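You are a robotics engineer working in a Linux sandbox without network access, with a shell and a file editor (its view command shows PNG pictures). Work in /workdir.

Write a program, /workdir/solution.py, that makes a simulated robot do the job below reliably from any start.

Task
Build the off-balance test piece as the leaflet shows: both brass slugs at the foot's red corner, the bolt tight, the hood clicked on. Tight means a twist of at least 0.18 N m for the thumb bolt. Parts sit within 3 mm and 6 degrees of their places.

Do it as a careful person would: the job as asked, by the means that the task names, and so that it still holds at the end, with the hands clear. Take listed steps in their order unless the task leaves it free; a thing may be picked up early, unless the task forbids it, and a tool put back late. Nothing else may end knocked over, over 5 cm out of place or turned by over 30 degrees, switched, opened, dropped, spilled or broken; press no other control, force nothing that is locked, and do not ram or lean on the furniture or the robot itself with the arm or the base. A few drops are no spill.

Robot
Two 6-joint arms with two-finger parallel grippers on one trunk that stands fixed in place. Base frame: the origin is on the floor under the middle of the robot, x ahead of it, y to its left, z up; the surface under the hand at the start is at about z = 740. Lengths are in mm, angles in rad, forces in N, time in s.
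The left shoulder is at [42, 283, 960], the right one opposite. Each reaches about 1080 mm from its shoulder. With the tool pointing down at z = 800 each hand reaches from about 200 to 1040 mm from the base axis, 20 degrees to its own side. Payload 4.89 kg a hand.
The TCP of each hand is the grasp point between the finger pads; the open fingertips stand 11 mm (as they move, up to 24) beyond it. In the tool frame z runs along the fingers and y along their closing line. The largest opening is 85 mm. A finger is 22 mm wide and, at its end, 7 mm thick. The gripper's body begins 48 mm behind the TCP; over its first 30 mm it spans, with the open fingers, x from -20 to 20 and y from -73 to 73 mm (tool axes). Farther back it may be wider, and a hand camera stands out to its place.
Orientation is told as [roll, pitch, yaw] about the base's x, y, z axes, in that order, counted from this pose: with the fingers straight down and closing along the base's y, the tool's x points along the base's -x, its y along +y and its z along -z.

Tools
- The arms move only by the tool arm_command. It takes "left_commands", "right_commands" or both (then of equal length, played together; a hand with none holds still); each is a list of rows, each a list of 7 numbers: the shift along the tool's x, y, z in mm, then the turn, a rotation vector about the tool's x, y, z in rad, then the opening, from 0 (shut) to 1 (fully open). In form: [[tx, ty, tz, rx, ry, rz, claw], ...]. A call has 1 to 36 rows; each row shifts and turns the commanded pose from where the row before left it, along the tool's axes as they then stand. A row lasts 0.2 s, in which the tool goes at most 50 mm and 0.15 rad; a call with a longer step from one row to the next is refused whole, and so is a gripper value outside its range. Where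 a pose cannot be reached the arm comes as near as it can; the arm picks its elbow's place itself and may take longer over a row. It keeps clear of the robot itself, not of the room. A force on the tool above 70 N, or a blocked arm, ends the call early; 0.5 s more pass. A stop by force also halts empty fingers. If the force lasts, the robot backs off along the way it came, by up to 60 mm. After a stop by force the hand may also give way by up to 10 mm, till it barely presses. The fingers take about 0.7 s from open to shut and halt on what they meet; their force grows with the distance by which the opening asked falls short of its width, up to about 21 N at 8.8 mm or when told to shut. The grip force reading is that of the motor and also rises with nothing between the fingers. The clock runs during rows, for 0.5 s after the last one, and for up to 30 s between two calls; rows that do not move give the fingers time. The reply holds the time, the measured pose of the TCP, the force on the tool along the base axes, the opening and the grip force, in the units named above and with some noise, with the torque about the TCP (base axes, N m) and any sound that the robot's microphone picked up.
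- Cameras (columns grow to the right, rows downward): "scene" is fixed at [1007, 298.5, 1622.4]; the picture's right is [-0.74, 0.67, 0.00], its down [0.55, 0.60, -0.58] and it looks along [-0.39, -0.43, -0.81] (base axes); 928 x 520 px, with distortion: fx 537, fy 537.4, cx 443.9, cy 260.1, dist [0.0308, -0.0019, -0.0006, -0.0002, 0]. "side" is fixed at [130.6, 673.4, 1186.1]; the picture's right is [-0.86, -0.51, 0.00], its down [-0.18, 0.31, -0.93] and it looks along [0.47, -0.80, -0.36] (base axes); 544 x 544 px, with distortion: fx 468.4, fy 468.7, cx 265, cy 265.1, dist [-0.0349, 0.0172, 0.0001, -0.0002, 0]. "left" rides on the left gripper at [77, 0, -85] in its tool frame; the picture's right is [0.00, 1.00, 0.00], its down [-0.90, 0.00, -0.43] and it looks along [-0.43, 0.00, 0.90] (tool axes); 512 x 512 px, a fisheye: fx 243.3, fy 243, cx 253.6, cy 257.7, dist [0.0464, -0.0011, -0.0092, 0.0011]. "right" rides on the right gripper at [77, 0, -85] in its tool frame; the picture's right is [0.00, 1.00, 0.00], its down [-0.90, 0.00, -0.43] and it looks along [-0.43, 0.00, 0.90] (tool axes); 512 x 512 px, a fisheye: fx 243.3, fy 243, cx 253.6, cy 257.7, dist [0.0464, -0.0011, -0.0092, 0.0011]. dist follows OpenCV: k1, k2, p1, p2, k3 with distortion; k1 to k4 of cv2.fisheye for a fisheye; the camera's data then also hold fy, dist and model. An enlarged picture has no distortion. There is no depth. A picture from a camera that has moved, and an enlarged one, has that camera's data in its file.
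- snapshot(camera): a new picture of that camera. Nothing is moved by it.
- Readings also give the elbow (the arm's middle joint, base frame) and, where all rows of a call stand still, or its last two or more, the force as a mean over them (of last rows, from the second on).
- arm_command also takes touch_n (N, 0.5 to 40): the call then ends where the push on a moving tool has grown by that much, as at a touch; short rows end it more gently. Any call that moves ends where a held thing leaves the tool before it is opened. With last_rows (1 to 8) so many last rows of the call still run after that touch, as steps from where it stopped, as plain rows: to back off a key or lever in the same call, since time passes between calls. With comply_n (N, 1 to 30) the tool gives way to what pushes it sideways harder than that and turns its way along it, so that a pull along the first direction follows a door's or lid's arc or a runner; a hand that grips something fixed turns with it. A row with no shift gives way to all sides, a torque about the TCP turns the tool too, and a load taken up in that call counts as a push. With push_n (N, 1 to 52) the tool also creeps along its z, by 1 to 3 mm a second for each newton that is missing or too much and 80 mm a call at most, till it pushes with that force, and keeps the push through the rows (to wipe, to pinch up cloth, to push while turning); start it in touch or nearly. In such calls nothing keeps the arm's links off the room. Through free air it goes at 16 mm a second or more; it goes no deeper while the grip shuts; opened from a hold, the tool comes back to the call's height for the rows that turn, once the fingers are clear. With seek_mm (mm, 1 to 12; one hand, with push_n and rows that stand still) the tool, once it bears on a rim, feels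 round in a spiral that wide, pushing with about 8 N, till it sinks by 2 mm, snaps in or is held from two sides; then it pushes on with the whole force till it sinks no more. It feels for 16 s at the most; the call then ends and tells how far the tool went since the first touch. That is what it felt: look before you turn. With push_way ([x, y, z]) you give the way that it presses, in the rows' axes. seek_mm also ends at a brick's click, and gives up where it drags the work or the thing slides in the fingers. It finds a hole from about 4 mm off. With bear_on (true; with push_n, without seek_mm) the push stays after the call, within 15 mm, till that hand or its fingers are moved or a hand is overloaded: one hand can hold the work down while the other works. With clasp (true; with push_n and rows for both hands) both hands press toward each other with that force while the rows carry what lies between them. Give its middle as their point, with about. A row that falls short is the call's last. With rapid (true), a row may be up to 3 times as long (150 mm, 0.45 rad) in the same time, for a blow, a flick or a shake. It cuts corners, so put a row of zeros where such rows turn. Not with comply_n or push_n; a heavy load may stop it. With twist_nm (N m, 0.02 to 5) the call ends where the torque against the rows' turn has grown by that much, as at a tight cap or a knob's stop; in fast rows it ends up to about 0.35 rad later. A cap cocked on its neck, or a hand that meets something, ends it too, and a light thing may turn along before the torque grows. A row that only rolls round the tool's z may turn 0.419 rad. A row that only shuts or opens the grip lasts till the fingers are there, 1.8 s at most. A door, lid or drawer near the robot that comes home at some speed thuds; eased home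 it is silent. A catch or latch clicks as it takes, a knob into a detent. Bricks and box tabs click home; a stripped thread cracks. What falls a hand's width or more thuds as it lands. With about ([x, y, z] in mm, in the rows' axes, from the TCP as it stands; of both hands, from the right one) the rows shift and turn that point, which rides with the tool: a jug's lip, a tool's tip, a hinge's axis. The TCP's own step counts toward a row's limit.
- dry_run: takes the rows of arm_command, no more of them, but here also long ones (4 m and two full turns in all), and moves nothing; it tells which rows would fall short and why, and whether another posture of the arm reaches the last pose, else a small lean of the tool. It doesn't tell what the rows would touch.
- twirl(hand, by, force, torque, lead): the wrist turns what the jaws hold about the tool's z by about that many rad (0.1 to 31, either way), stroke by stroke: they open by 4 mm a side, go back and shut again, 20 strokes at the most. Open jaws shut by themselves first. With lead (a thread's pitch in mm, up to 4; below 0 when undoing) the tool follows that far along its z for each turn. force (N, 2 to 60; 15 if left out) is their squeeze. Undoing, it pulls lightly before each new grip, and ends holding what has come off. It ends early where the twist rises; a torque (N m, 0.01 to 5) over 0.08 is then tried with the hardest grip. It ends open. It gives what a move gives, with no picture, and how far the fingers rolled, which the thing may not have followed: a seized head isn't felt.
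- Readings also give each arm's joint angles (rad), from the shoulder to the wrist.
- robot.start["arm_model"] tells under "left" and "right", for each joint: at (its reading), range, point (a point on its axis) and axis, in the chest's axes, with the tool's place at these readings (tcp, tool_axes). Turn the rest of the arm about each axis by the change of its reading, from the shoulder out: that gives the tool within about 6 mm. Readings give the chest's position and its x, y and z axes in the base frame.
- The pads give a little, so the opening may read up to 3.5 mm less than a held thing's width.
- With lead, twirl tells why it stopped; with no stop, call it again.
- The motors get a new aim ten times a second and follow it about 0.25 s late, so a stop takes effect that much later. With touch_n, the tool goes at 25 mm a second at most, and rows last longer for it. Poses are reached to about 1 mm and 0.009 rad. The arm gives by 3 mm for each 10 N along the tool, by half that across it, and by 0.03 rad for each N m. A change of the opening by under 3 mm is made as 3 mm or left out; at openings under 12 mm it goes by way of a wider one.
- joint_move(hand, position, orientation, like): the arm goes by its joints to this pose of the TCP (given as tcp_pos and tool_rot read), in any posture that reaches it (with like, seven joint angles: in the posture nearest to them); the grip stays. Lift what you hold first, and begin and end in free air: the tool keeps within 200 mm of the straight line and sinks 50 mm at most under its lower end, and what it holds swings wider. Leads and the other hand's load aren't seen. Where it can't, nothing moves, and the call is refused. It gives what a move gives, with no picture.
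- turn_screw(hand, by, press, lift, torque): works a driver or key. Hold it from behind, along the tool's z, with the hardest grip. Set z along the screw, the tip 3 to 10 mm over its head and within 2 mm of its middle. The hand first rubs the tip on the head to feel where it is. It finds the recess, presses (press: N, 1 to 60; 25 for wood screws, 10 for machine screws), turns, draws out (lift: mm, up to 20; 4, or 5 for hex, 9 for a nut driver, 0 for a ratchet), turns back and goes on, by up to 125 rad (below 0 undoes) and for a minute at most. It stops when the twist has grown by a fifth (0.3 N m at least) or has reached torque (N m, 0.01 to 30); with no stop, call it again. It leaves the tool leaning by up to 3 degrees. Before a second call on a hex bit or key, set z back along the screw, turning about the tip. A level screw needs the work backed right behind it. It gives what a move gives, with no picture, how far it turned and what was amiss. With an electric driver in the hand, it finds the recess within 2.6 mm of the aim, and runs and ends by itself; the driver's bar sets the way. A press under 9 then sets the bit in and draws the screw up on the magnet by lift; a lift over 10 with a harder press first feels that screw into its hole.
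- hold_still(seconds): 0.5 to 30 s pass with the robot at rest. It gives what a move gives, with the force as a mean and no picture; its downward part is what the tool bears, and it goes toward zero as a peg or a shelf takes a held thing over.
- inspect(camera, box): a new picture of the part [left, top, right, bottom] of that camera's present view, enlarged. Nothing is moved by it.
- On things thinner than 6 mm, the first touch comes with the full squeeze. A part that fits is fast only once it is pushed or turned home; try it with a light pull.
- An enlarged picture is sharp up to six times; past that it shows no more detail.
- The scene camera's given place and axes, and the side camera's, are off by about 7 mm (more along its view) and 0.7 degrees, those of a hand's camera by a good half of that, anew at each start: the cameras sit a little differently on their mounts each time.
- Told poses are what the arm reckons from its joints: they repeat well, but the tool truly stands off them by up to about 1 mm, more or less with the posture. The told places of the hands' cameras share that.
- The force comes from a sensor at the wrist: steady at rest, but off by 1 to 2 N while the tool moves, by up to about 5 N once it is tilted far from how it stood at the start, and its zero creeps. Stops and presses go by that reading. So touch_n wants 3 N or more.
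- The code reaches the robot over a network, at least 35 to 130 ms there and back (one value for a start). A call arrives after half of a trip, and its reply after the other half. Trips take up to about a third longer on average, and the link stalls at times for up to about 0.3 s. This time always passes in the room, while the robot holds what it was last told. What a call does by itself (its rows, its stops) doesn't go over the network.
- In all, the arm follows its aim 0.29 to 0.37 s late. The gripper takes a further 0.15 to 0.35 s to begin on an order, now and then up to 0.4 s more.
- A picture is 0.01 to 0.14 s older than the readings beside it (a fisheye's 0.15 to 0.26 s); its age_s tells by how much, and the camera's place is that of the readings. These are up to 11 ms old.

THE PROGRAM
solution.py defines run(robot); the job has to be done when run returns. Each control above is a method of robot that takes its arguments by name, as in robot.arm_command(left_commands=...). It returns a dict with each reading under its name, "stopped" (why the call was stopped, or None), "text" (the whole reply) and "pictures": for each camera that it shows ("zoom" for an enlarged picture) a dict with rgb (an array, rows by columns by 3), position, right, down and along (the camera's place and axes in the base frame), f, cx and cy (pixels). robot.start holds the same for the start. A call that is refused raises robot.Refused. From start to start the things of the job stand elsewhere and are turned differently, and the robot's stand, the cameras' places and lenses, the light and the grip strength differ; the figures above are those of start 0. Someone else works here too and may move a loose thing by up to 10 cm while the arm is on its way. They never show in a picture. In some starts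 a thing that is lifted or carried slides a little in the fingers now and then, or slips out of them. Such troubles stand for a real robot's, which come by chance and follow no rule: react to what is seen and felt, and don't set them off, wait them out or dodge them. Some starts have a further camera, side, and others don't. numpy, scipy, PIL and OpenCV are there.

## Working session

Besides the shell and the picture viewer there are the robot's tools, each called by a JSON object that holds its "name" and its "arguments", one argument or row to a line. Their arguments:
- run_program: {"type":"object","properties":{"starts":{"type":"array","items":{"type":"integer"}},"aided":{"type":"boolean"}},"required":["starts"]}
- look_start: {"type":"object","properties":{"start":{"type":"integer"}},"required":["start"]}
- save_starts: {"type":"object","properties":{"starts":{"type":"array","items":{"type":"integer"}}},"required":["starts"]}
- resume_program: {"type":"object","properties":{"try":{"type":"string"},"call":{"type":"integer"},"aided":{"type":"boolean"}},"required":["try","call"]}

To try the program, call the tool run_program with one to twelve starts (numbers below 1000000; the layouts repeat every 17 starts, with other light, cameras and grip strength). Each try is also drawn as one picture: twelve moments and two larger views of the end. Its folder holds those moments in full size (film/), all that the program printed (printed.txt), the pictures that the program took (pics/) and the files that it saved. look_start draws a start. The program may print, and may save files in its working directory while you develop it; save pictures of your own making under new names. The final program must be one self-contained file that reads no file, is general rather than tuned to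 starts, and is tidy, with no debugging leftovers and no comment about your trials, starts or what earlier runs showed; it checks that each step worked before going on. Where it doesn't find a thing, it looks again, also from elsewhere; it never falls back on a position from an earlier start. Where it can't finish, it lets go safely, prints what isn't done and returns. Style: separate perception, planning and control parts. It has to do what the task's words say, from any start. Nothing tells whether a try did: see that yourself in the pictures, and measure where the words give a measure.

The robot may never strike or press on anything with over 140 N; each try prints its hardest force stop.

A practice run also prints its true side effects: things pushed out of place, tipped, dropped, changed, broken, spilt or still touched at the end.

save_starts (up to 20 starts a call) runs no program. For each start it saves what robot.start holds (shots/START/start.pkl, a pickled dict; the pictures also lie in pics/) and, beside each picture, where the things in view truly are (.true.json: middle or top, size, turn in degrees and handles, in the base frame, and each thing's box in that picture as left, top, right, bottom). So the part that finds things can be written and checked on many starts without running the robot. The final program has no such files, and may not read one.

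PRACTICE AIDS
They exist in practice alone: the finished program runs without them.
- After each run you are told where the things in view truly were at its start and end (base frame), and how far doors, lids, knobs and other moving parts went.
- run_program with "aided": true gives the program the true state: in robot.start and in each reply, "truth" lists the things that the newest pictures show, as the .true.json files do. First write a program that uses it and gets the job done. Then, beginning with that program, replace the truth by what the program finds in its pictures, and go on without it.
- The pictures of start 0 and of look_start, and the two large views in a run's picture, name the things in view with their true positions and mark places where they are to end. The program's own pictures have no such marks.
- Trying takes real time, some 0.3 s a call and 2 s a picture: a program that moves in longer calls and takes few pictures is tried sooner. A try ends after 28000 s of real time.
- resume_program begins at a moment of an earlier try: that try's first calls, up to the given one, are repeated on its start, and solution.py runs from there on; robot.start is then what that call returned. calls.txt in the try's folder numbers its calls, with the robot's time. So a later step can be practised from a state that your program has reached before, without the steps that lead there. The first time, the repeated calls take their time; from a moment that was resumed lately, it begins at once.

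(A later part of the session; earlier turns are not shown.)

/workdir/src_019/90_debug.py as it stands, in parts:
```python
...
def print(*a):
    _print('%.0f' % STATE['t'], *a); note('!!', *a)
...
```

View /workdir/pics/leaf.png

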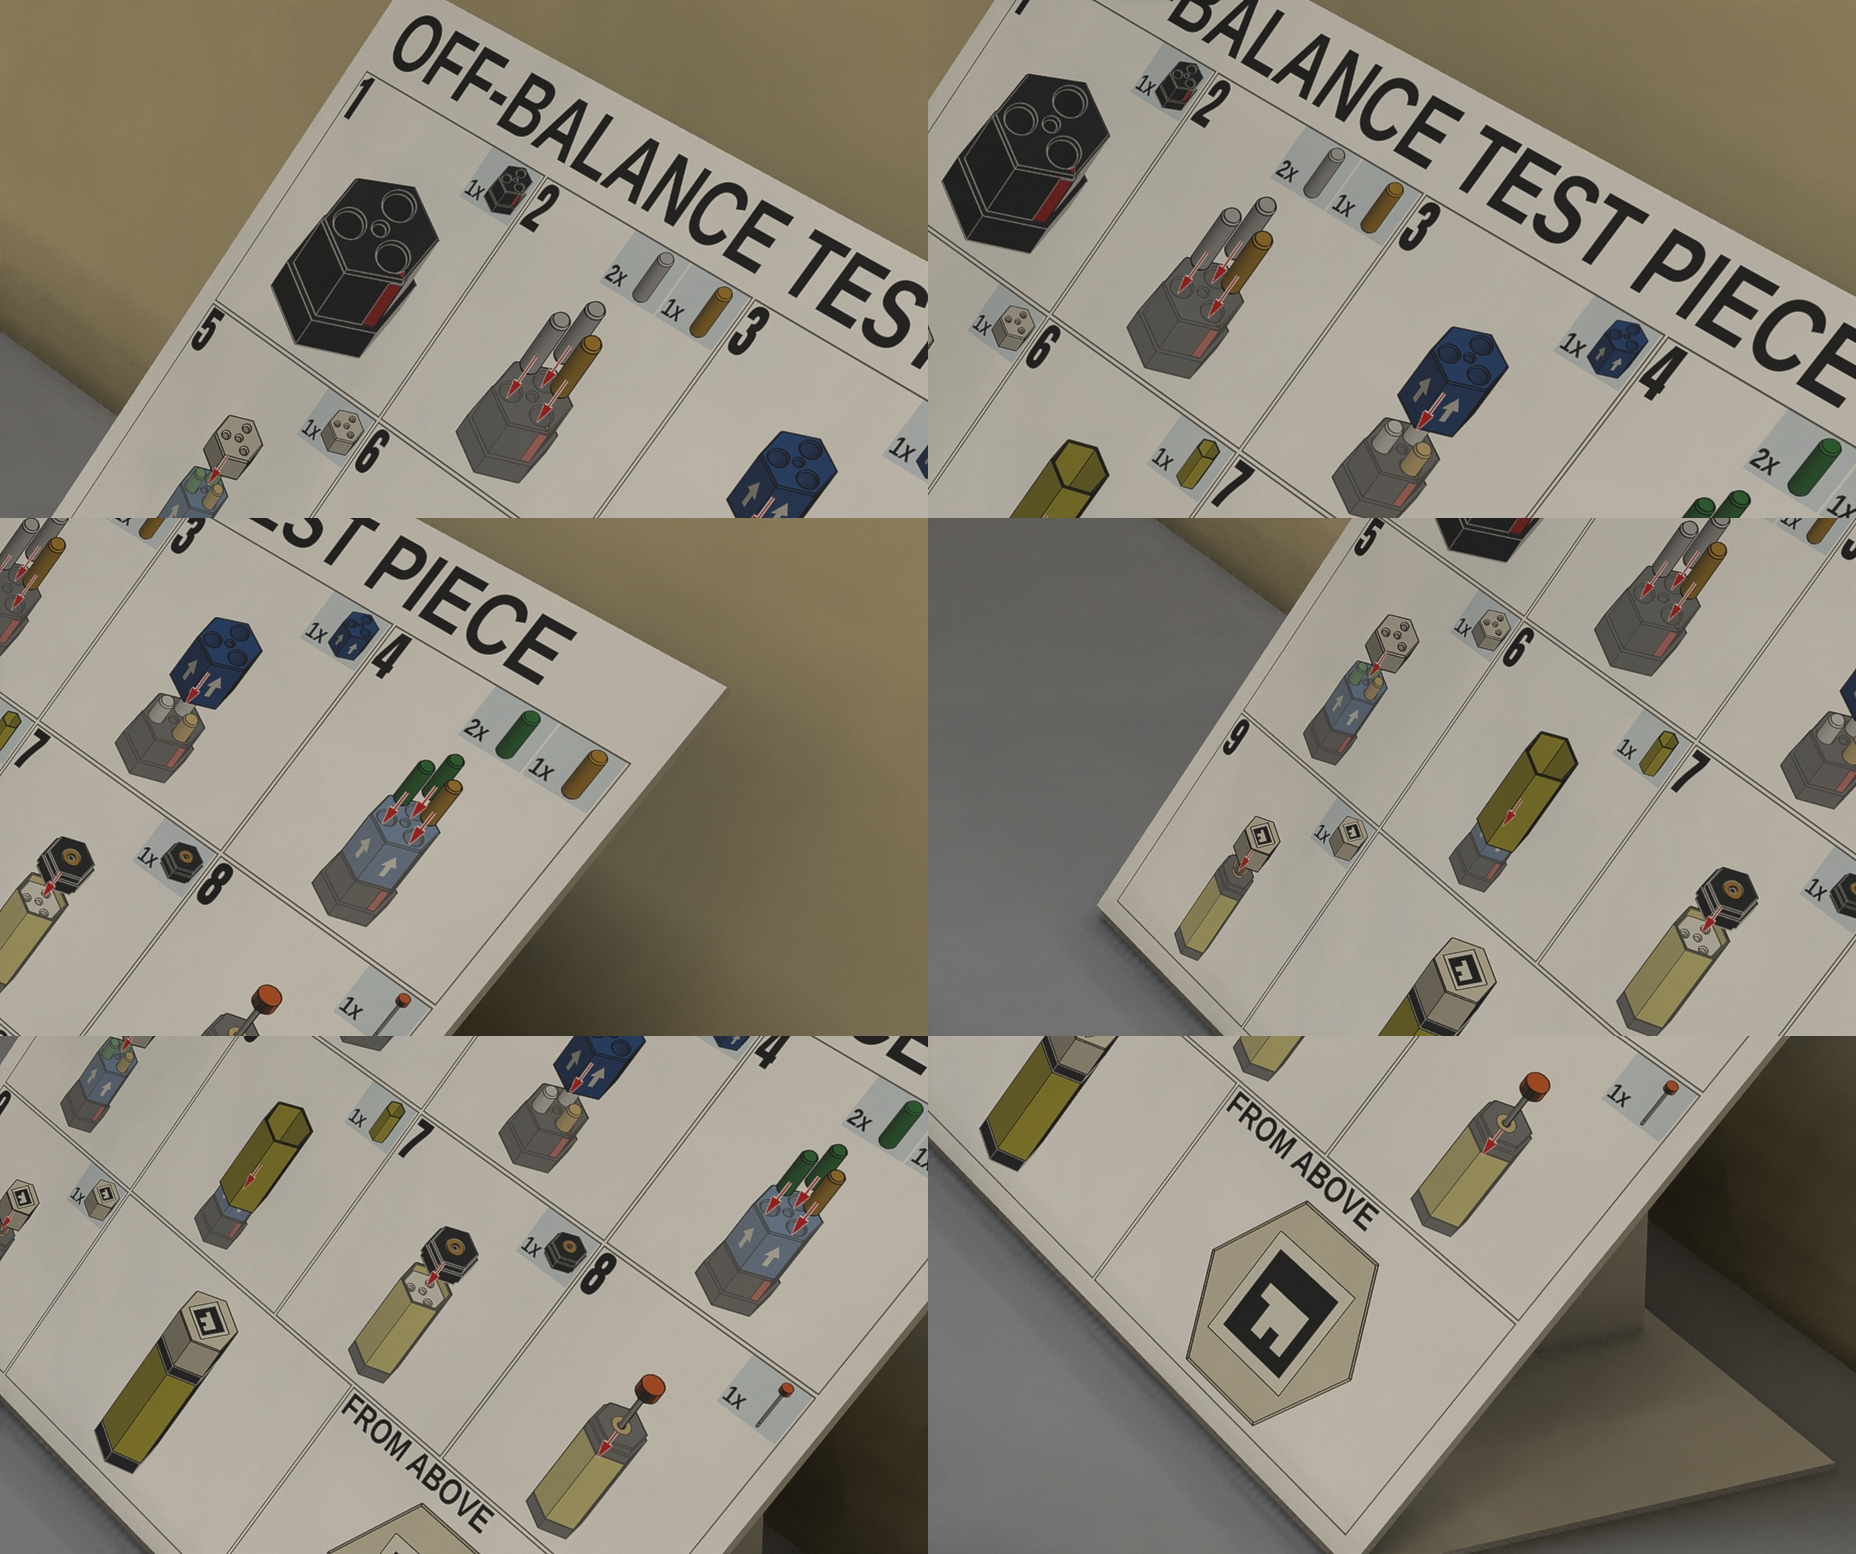

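```bash
cd /workdir && cat > t/leaf.py <<'E'
import cv2, numpy as np, glob
ref=cv2.imread('shots/15/pics/000_scene.png')
# corners of leaflet in layout 15 (from the montage, half scale)
src=np.float32([(340,28),(435,76),(369,171),(292,108)])*2
W,H=560,420
dst=np.float32([(0,0),(W,0),(W,H),(0,H)])
R=cv2.warpPerspective(ref,cv2.getPerspectiveTransform(src,dst),(W,H),flags=cv2.INTER_CUBIC)
sift=cv2.SIFT_create(contrastThreshold=0.02)
asift=cv2.AffineFeature_create(sift)
k0,d0=asift.detectAndCompute(cv2.cvtColor(R,cv2.COLOR_BGR2GRAY),None)
out=[]
for n in range(17):
    best=None
    for f in glob.glob(f'shots/{n}/pics/000_s*.png'):
        im=cv2.imread(f); im=cv2.resize(im,None,fx=1.5,fy=1.5,interpolation=cv2.INTER_CUBIC)
        k,d=asift.detectAndCompute(cv2.cvtColor(im,cv2.COLOR_BGR2GRAY),None)
        m=cv2.FlannBasedMatcher().knnMatch(d0,d,2)
        m=[a for a,b in m if a.distance<.9*b.distance]
        if len(m)<8: continue
        Hm,inl=cv2.findHomography(np.float32([k[a.trainIdx].pt for a in m]),np.float32([k0[a.queryIdx].pt for a in m]),cv2.RANSAC,4,maxIters=20000)
        if Hm is not None and (best is None or inl.sum()>best[0]): best=(inl.sum(),cv2.warpPerspective(im,Hm,(W,H),flags=cv2.INTER_CUBIC),f)
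    print(n,best[0],best[2])
    w=best[1]; w=np.uint8(np.clip(w/np.percentile(w.reshape(-1,3),75,axis=0)*225,0,255))
    cv2.putText(w,str(n),(200,400),0,.9,(0,0,255),2); out.append(w)
out.append(0*R)
cv2.imwrite('pics/m1.png',np.vstack([np.hstack(out[i:i+3]) for i in range(0,9,3)]))
cv2.imwrite('pics/m2.png',np.vstack([np.hstack(out[i:i+3]) for i in range(9,18,3)]))
E
python3 t/leaf.py
```

```text
0 2752 shots/0/pics/000_scene.png
1 2589 shots/1/pics/000_side.png
2 3932 shots/2/pics/000_scene.png
3 5392 shots/3/pics/000_scene.png
4 3622 shots/4/pics/000_scene.png
5 7510 shots/5/pics/000_scene.png
6 7294 shots/6/pics/000_scene.png
7 5068 shots/7/pics/000_scene.png
8 4453 shots/8/pics/000_scene.png
9 7360 shots/9/pics/000_scene.png
10 2897 shots/10/pics/000_scene.png
11 2578 shots/11/pics/000_side.png
12 4116 shots/12/pics/000_scene.png
13 3960 shots/13/pics/000_side.png
14 6813 shots/14/pics/000_scene.png
15 9074 shots/15/pics/000_scene.png
16 6954 shots/16/pics/000_scene.png
```

View /workdir/pics/m1.png

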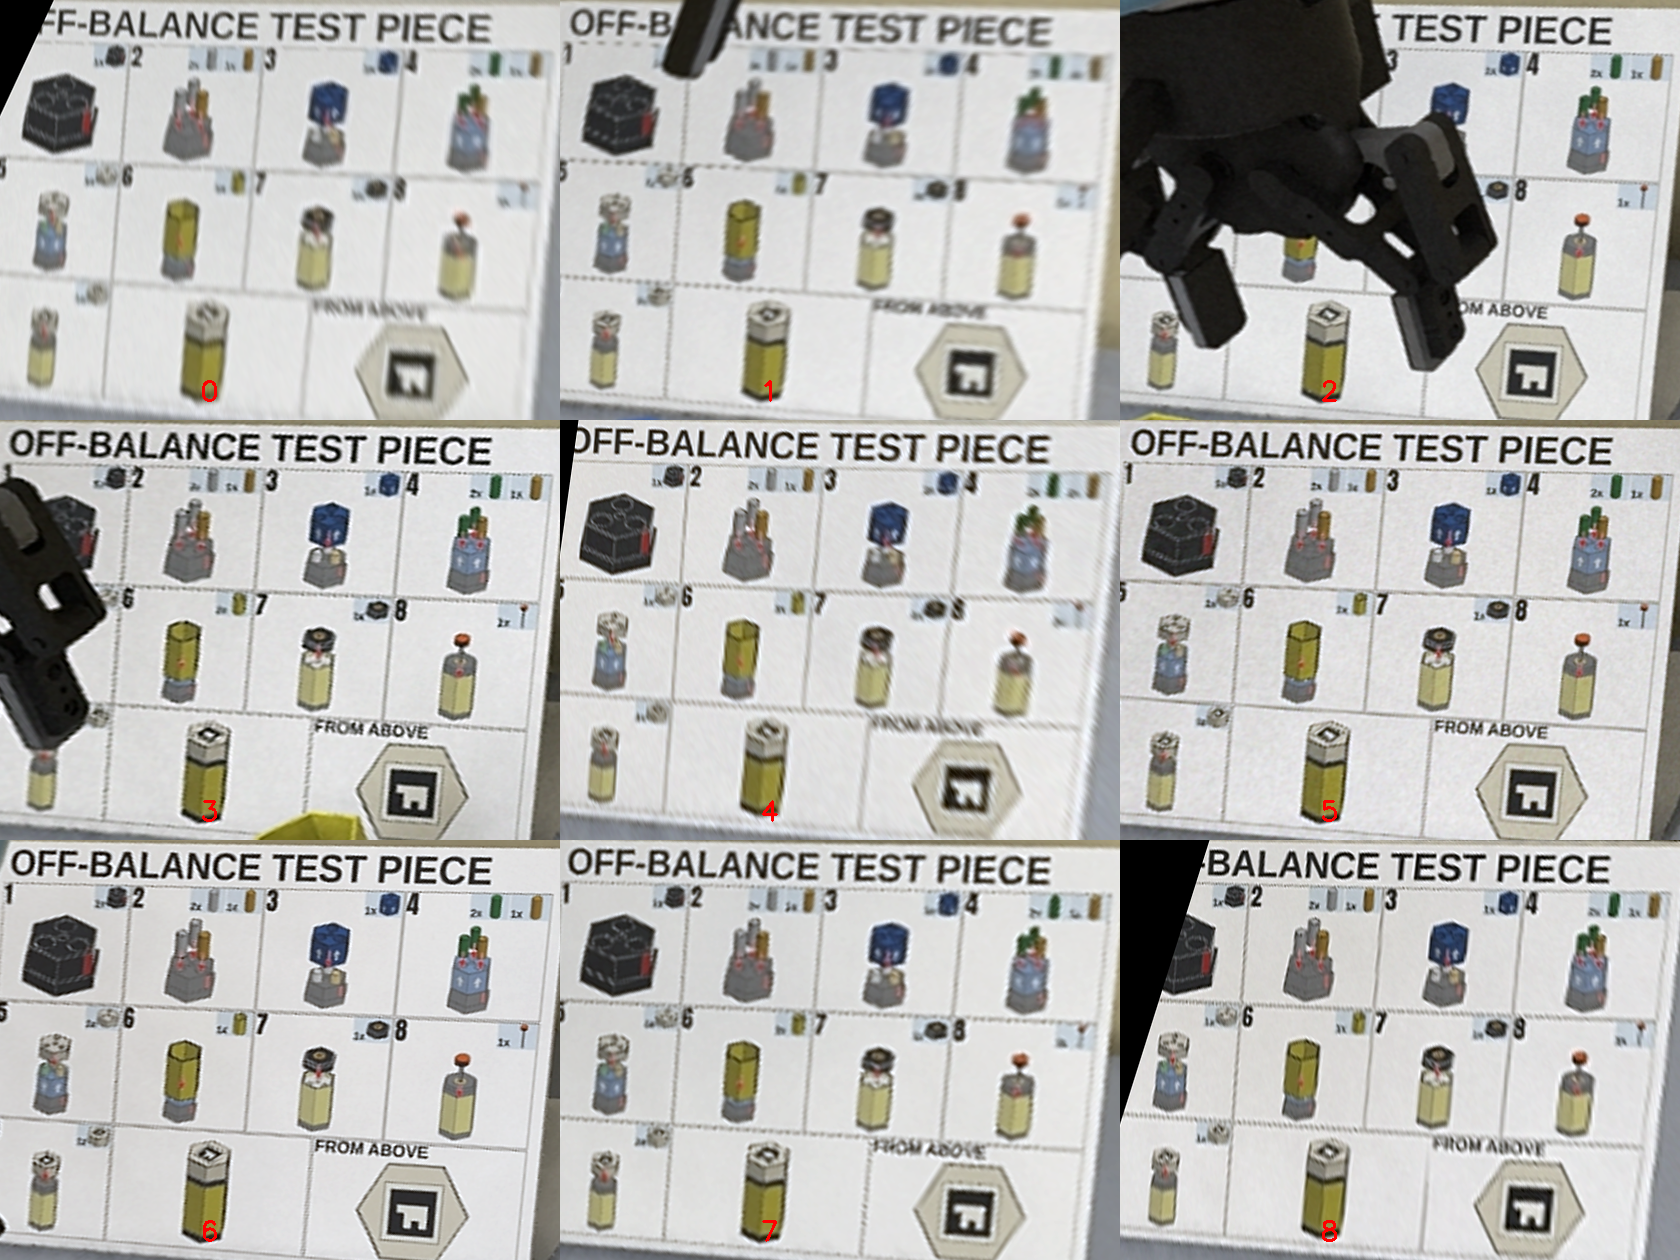

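View /workdir/pics/m2.png

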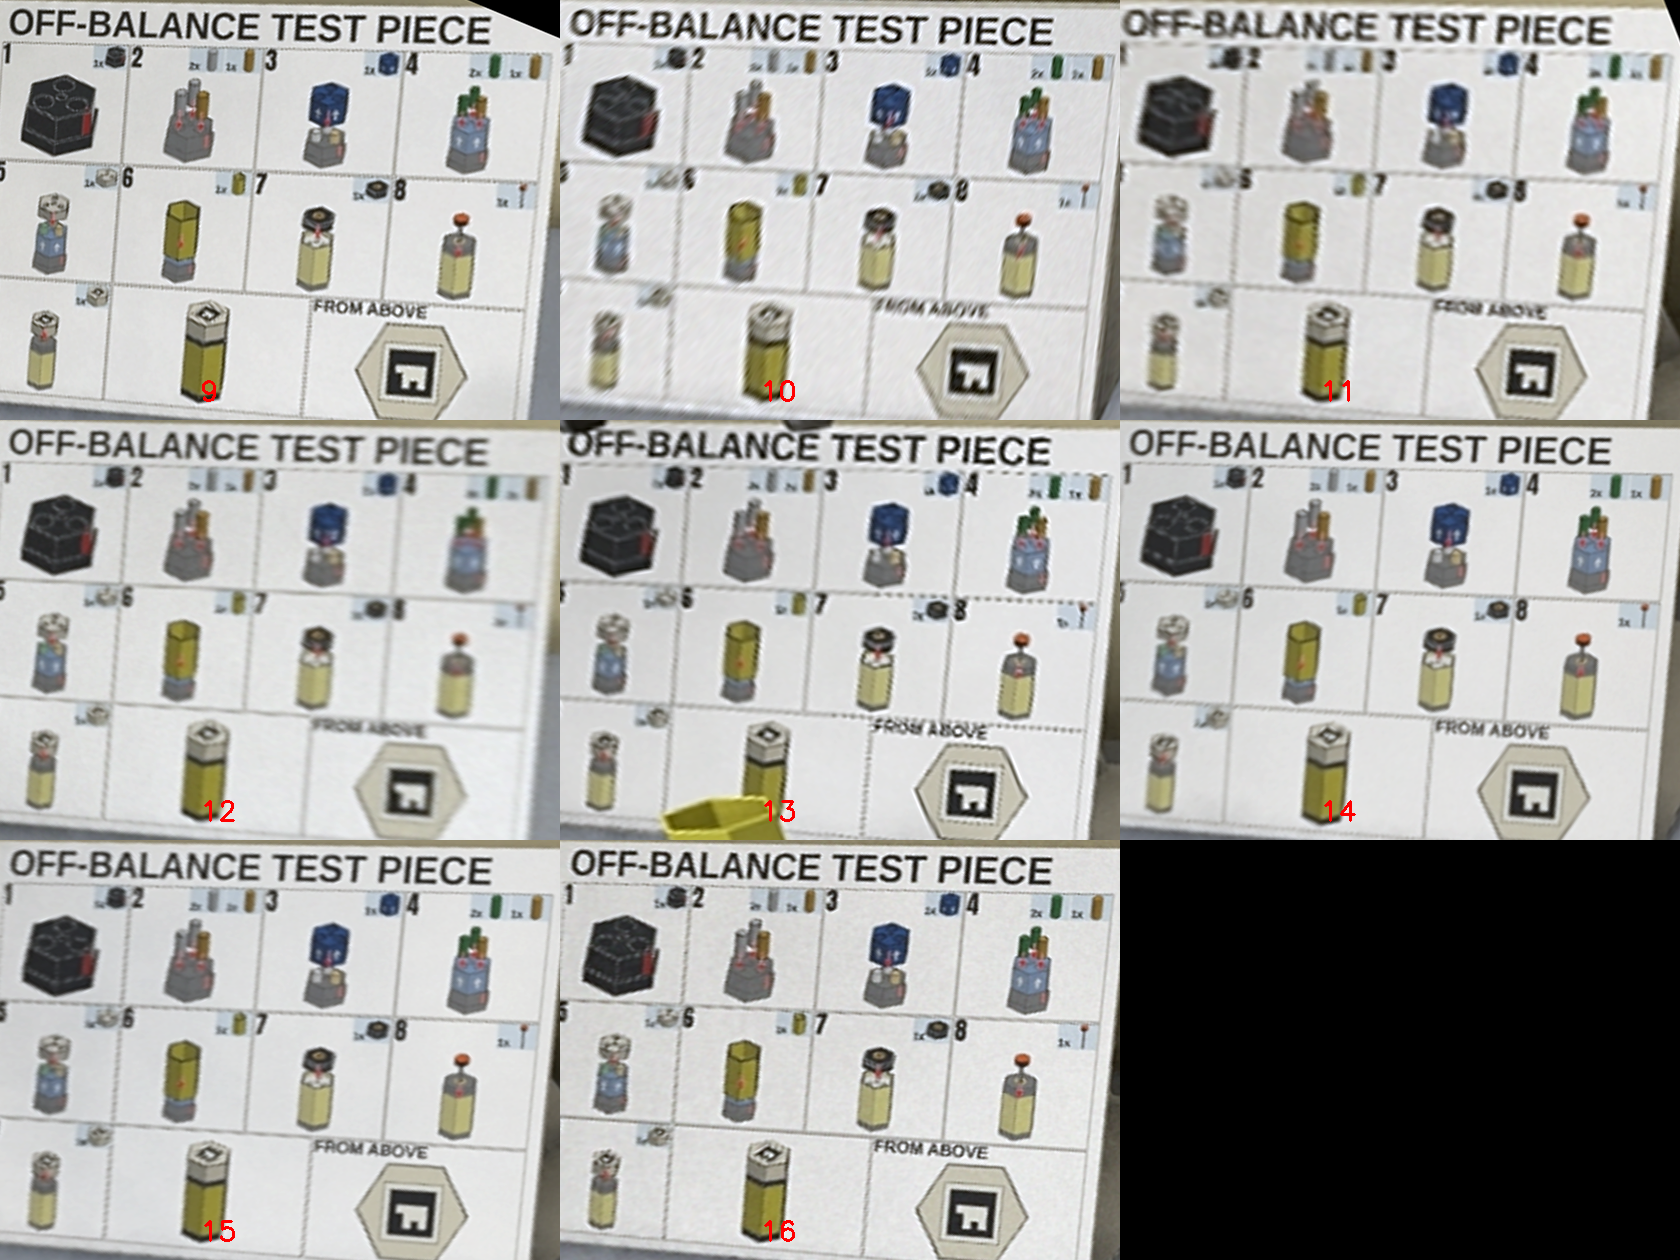

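```bash
cd /workdir && ./build.sh && python3 - <<'E'
import ast,re,collections
src=open('solution.py').read(); tree=ast.parse(src)
loads=collections.Counter()
for n in ast.walk(tree):
    if isinstance(n,ast.Name) and isinstance(n.ctx,ast.Load): loads[n.id]+=1
    if isinstance(n,ast.Attribute) and isinstance(n.ctx,ast.Load): loads[n.attr]+=1
for n in ast.walk(tree):
    if isinstance(n,(ast.FunctionDef,ast.ClassDef)) and not loads[n.name] and not n.name.startswith('__'): print('unused def',n.name)
    if isinstance(n,ast.Name) and isinstance(n.ctx,ast.Store) and not loads[n.id] and n.id!='_': print('unused name',n.id,n.lineno)
    if isinstance(n,ast.Attribute) and isinstance(n.ctx,ast.Store) and not loads[n.attr]: print('unused attr',n.attr,n.lineno)
    if isinstance(n,(ast.Import,ast.ImportFrom)):
        for a in n.names:
            if not loads[a.asname or a.name]: print('unused import',a.name)
for f in ast.walk(tree):
    if isinstance(f,ast.FunctionDef):
        l={n.id for n in ast.walk(f) if isinstance(n,ast.Name) and isinstance(n.ctx,ast.Load)}
        for a in f.args.args:
            if a.arg not in l and a.arg not in('self','cls'): print('unused arg',f.name,a.arg)
        for n in ast.walk(f):
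            if isinstance(n,ast.Name) and isinstance(n.ctx,ast.Store) and n.id not in l and n.id!='_': print('unused local',f.name,n.id)
print(max(map(len,src.splitlines())),len(src.splitlines()))
print(re.findall(r'open\(|pickle|truth|imwrite|imread',src))
E
grep -n '#' solution.py | grep -v '# ====' ; cat exp/fault3.py; cat src/90_debug.py | cut -c1-220
```

```text
unused local picks row
unused local picks row
120 1766
[]
23:# Geometry
120:# Models of the parts and of the hand
129:HOOD_MARKER = ('......', '......', '.####.', '..###.', '..#.#.', '......')
235:    folds: int                  # how often it looks the same in one turn about z; 0 if it is round
236:    clue: tuple                 # (z, colour, mm): this colour shows within that distance of the axis at z
237:    marks: np.ndarray = ()      # colour samples that tell its ends and corners apart
238:    sheen: np.ndarray = ()      # lines that the streaks of light on bare metal follow
239:    sockets: tuple = ()         # (x, y, z of the floor) of the holes that a slug can stand in
240:    tilts: tuple = (0,)         # the tilts, in degrees, in which it usually rests
241:    odd_tilts: tuple = ()       # those in which it may rest after a fall
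242:    holds: tuple = ()           # (z, width) of the places where the pads can take it, the best first
314:    marks=[(4.43 * (column - 2.5), 4.43 * (2.5 - row), 27, *UP, PALE if HOOD_MARKER[row][column] == '#' else DARK)
325:HELD_BOLT = replace(BOLT, edges=list(BOLT.edges) + 9 * BOLT_TIP)      # in the hand, its tip is what counts most
377:# Perception
380:RESTING = (20, 20, 0.05, 0.001, 0.001, 0.3)     # how far a fit may go along and about the axes of its frame
383:CLOSE = (1.5, 1, 0.6, 0.4, 0.25, 0.25)          # how far from a good guess edges are looked for, round by round
384:FINE = 256                                      # steps to a grey level in blurred pictures
548:            if (wanted == WHITE).any():     # white only looks white where the light falls on it from above
617:    sums[1, standing] = weights[1, standing] = 0      # the light from above leaves no streaks on upright sides
995:# Planning
998:STEEPEST = 62 * DEG     # the tool never leans farther than this
999:PAD_REACH = 4.0         # how far the fingertips go past the point that they hold
1000:PLAY = 13.0             # how much wider than a part the fingers open
1001:STAND_OFF = 45.0        # how far over its grasp the hand looks at a part
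1002:REGRASP = 10.0          # the cost of putting a part down and taking it again
1076:    PENALTIES = {0: np.inf, 2: REGRASP, 4: 2, 12: 0.4}      # for coming within so many mm of something
1099:    tool: np.ndarray        # the tool's pose in the part's frame
1101:    cost: float = 0.0       # 0 for the grasps that are sure enough to build a part in with
1131:    for side in (-1, 1) if shape in SLUGS else ():      # with the pads' edges, if it has rolled against something
1278:# Control
1282:FREE_PACE, LADEN_PACE, FEELING_PACE = 45.0, 30.0, 2.5      # mm a row
1283:TORQUES = (0.29, 0.26, 0.23)        # N m, all well over the 0.18 that the bolt needs; a weak grip slips at the first
1302:        self.snapped = False    # whether the load has been heard to snap in
1429:# The job
1433:STEPS = (       # what goes in, and where its frame then is in the foot's frame
1448:CALIBRATING_VIEWS = ((0, 12, 300), (75, 0, 205), (0, -22, 240), (-75, 0, 205))      # yaw, pitch, distance
1449:PECKS = ((0, 0), (2.5, 0), (-2.5, 0), (0, 2), (0, -2), (5, 0), (-5, 0), (7.5, 0), (-7.5, 0))    # along, across the view
1460:        self.stack = []         # the foot and what has been built on it
1461:        self.fallen = set()     # the kinds of part that may lie in odd ways
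1462:        self.last_seen = None   # where a part was lost
1463:        self.searches = 0       # how many there have been since a part was last taken
1466:    # Getting about
1492:    # Finding things
1570:    # Moving parts
1587:        enough = 0.35 if shape.folds else 0.27      # round parts show fewer clear edges
1588:        if rating < enough - 0.05 * min(2, self.bench.doubts(thing)):       # less will do if it keeps turning up there
1632:        if shape is SLEEVE:     # it has to pass both the foot and the keeper, which may sit a little twisted
1654:        slack = 3.3 if shape in (END_PLATE, HOOD) else 5        # about half of the shortest way that parts can jam by
CASES = {84: ['alu', 'bra'], 85: ['bra', 'gre'], 86: ['gre', 'gre'], 87: ['alu', 'bra', 'bol'], 88: ['gre', 'bra', 'car'], 89: ['gre', 'gre', 'bol'],
         90: ['alu', 'gre', 'end'], 91: ['bra', 'bra', 'hoo'], 92: ['alu', 'kee', 'bol'], 93: ['gre', 'sle'], 94: ['bra', 'car', 'end'], 95: ['alu', 'gre', 'hoo']}
FAULT.update(drops=CASES.get(START, ['alu', 'alu']), cramp=None)
_picks, _take, _off = Planner.picks, Hand.take, Job.write_off
def picks(p, options):
    if FAULT['cramp'] and p.shape in SLUGS and abs(p.thing.pose[2, 2]) < .3:
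        options = [g for g in options if g.cost == FAULT['cramp']]
    return _picks(p, options)
def take(h, t, g):
    if abs(t.pose[2, 2]) < .3: FAULT['cramp'] = None
    return _take(h, t, g)
def off(j, t, l):
    FAULT['cramp'] = None if FAULT['cramp'] or START > 91 else 7 + START % 2
    return _off(j, t, l)
Planner.picks, Hand.take, Job.write_off = picks, take, off
note('FAULT', START, FAULT)


# ---- debug hooks (never part of the final program)
import pickle, time, traceback
np.set_printoptions(precision=1, suppress=True, linewidth=200)
LOG, SHOTS, STATE = open('log.txt', 'w'), [], {'t': 0, 'tag': '', 'truth': []}
_print = print
def tilt_up(frame): return np.arccos(np.clip(frame[2, 2], -1, 1))
def note(*a):
    _print('%6.1f' % STATE['t'], *a, file=LOG, flush=True)
def print(*a):
    _print('%.0f' % STATE['t'], *a); note('!!', *a)
def delta(a, b):
    return np.r_[(b - a)[:3, 3], turn_of(b @ inv(a)) / DEG]
def hook(owner, name, after=None, before=None):
    inner = owner[name] if isinstance(owner, dict) else getattr(owner, name)
    def outer(*a, **k):
        c = before(*a, **k) if before else None
        r = inner(*a, **k)
        if after: after(r, c, *a, **k)
        return r
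    owner.__setitem__(name, outer) if isinstance(owner, dict) else setattr(owner, name, outer)
class Spy:
    def __init__(s, r): s.r, s.start, s.Refused = r, r.start, r.Refused
    def __getattr__(s, n):
        def f(**k):
            r = getattr(s.r, n)(**k); STATE['t'] = r.get('t', STATE['t']); STATE['reply'] = r
            if r.get('truth'): STATE['truth'] = r['truth']
            if n != 'inspect':
                h = k.get('hand') or ('left' if 'left_commands' in k else 'right')
                o = {a: b for a, b in k.items() if not a.endswith('commands') and a != 'push_way'}
                extra = [l for l in r['text'].split('\n') if not l.startswith(('t:', 'left_', 'right_', 'chest', 'stopped', 'left joints', 'right joints'))]
                note('   ', h[0], len(k.get(h + '_commands', ())), o or '', np.array(r[h + '_tcp_pos']), 'F', r[h + '_ft_force'], 'Tz', r[h + '_ft_torque'][2], 'w', r[h + '_grip_width'], (r['stopped'] or '').replace('the
            return r
        return f
def _look(v, c, hand, point, radius):
    p = dict(STATE['reply']['pictures']['zoom']); p['rgb'] = cv2.imencode('.png', p['rgb'])[1]
    p.update(t=STATE['t'], tag=STATE['tag'], hand=hand.side, w=hand.width, depth=v.focal / v.scale, seat=hand.mount.seat, offset=hand.mount.offset, tool=hand.pose,
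             truth=STATE['reply'].get('truth'), things=[(t.shape.name, t.pose, t.loose) for t in STATE['job'].bench.things], load=hand.load and (hand.load.shape.name, hand.grasp.tool, hand.grasp.width))
    SHOTS.append(p); note('  shot', len(SHOTS) - 1, STATE['tag'])
hook(Hand, 'look', _look)
def tagger(name):
    hook(Job, name, before=lambda *a, **k: STATE.update(tag=name))
for n in ('survey', 'look_round', 'look_closely', 'hover', 'confirm'): tagger(n)
hook(Job, '__init__', lambda r, c, job, robot: STATE.update(job=job))
def _stock(r, c, b, *a, **k):
    note('STOCK', 'missing', [s.name for s in PARTS if b.missing(s)], *['%s%s%.0f' % (t.shape.name[:3], t.middle.round().astype(int), tilt_up(t.pose) / DEG) for t in b.things[::-1] if t.loose])
hook(Bench, 'take_stock', _stock)
hook(Job, 'find_foot', lambda r, c, j: note('FOOT', delta(pose(), j.stack[0].pose), *[np.r_[delta(pose(), h.mount.seat), h.mount.offset] for h in j.hands]))
hook(Job, 'build_in', before=lambda j, s, t: note('==== STEP', s.name))
def _plan(r, c, *a):
    t, m = r; A, B = m.start @ m.grasp.tool, m.goal @ m.grasp.tool
    note('PLAN', t.shape.name, t.middle, m.arm.side, 'final' if m.final else 'table %s' % m.goal[:3, 3], 'w', m.grasp.width, 'tilts %.0f %.0f' % (180 - tilt_up(A) / DEG, 180 - tilt_up(B) / DEG), 'q7', m.arm.solve(np.arra
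hook(Job, 'plan', _plan)
hook(globals(), 'pinpoint', lambda r, c, sh, g, v, o: note('REFINE', sh.name, '%.2f' % r[0], delta(g, r[1]), 'tilt %.1f' % (tilt_up(r[1]) / DEG)))
hook(globals(), 'measure_grasp', lambda r, c, sh, tool, g, v, *a: note('INHAND', sh.name, delta(inv(g.tool), inv(tool) @ r), 'edges %.2f' % v.rate(sh, r[None], None, ())[0][0, 0]))
hook(Job, 'hover', lambda r, c, j, h, g, s: note('GOAL', delta(g, r)))
hook(Job, 'lower', lambda r, c, j, h, g, s: note('LOWER', r, delta(g, h.load_pose)))
def _sits(r, c, j, t, g, V):
    o = j.bench.solids(t); p = fit(t.shape, g, V, o, SEATED, reaches=(2.5, 2) + CLOSE)
    note('SITS', r, t.shape.name, '%.2f' % close_score(t.shape, p, V, o), (rate(t.shape, p[None], V, others=o)[:, 0] * 100).round(), delta(g, p))
hook(Job, 'sits_at', _sits)
hook(Hand, 'twist', lambda r, c, h, t: note('TWIST', t, r, 'grip', h.reading('gripper_force')))
import os, re
RNG = np.random.default_rng(int(os.getpid()))
FAULT = {'offset': 0, 'drops': [], 'armed': False, 'seen': set()}
_hover, _travel, _rows = Job.hover, Hand.travel, Hand.run
def hover(job, hand, goal, on_stack):
    r = _hover(job, hand, goal, on_stack)
    if FAULT['offset'] and on_stack and hand.load not in FAULT['seen']:
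        FAULT['seen'].add(hand.load); d = circle(FAULT['offset'], 1, RNG.uniform(0, 7))[0]; y = RNG.choice([-1, 1]) * FAULT['offset'] * 1.2
        note('INJECT', d, y); r = shift(*d) @ r @ spin(y * DEG)
    return r
def travel(hand, goal, ceiling):
    FAULT['armed'] = bool(hand.load) and hand.load.shape.name[:3] in FAULT['drops'] and norm((goal - hand.pose)[:2, 3]) > 40
    _travel(hand, goal, ceiling)
def rows(hand, rows, **k):
    if FAULT['armed']:
        FAULT['armed'] = False; name = hand.load.shape.name; FAULT['drops'].remove(name[:3])
        rows = list(rows)[:32]; n = int(RNG.integers(2, max(3, len(rows) - 4))); note('INJECT drop at row', n, 'of', len(rows))
        hand.reply = hand.robot.arm_command(**{hand.side + '_commands': [[*map(float, r), 0 if i < n else min(1, (hand.grasp.width + 3) / 85)] for i, r in enumerate(rows[:n + 4])]})
        hand.load = None; hand.set_fingers(0)
        raise Lost('injected drop of the ' + name)
    return _rows(hand, rows, **k)
Job.hover, Hand.travel, Hand.run = hover, travel, rows
def truth_of(name):
    return [(t['centre'], t['yaw'], t['tilt']) for t in STATE['truth'] if name.split()[0] in t['name'] and name.split()[-1] in t['name']]
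hook(Job, 'look_closely', lambda r, c, j, h, t, v: STATE['truth'] and note('TRUE', t.middle, truth_of(t.shape.name)))
START = int((re.findall(r'start(\d+)', os.getcwd()) or [-1])[-1])
_run = run
def run(robot):
    try: _run(Spy(robot))
    except Exception: _print(traceback.format_exc()); note(traceback.format_exc())
    finally: pickle.dump(SHOTS, open('shots.pkl', 'wb'))
```

```bash
cd /workdir && cmp solution.py lib.py && md5sum solution.py
```

```text
026b597881f25fcb9201c7e394b8947a  solution.py
```

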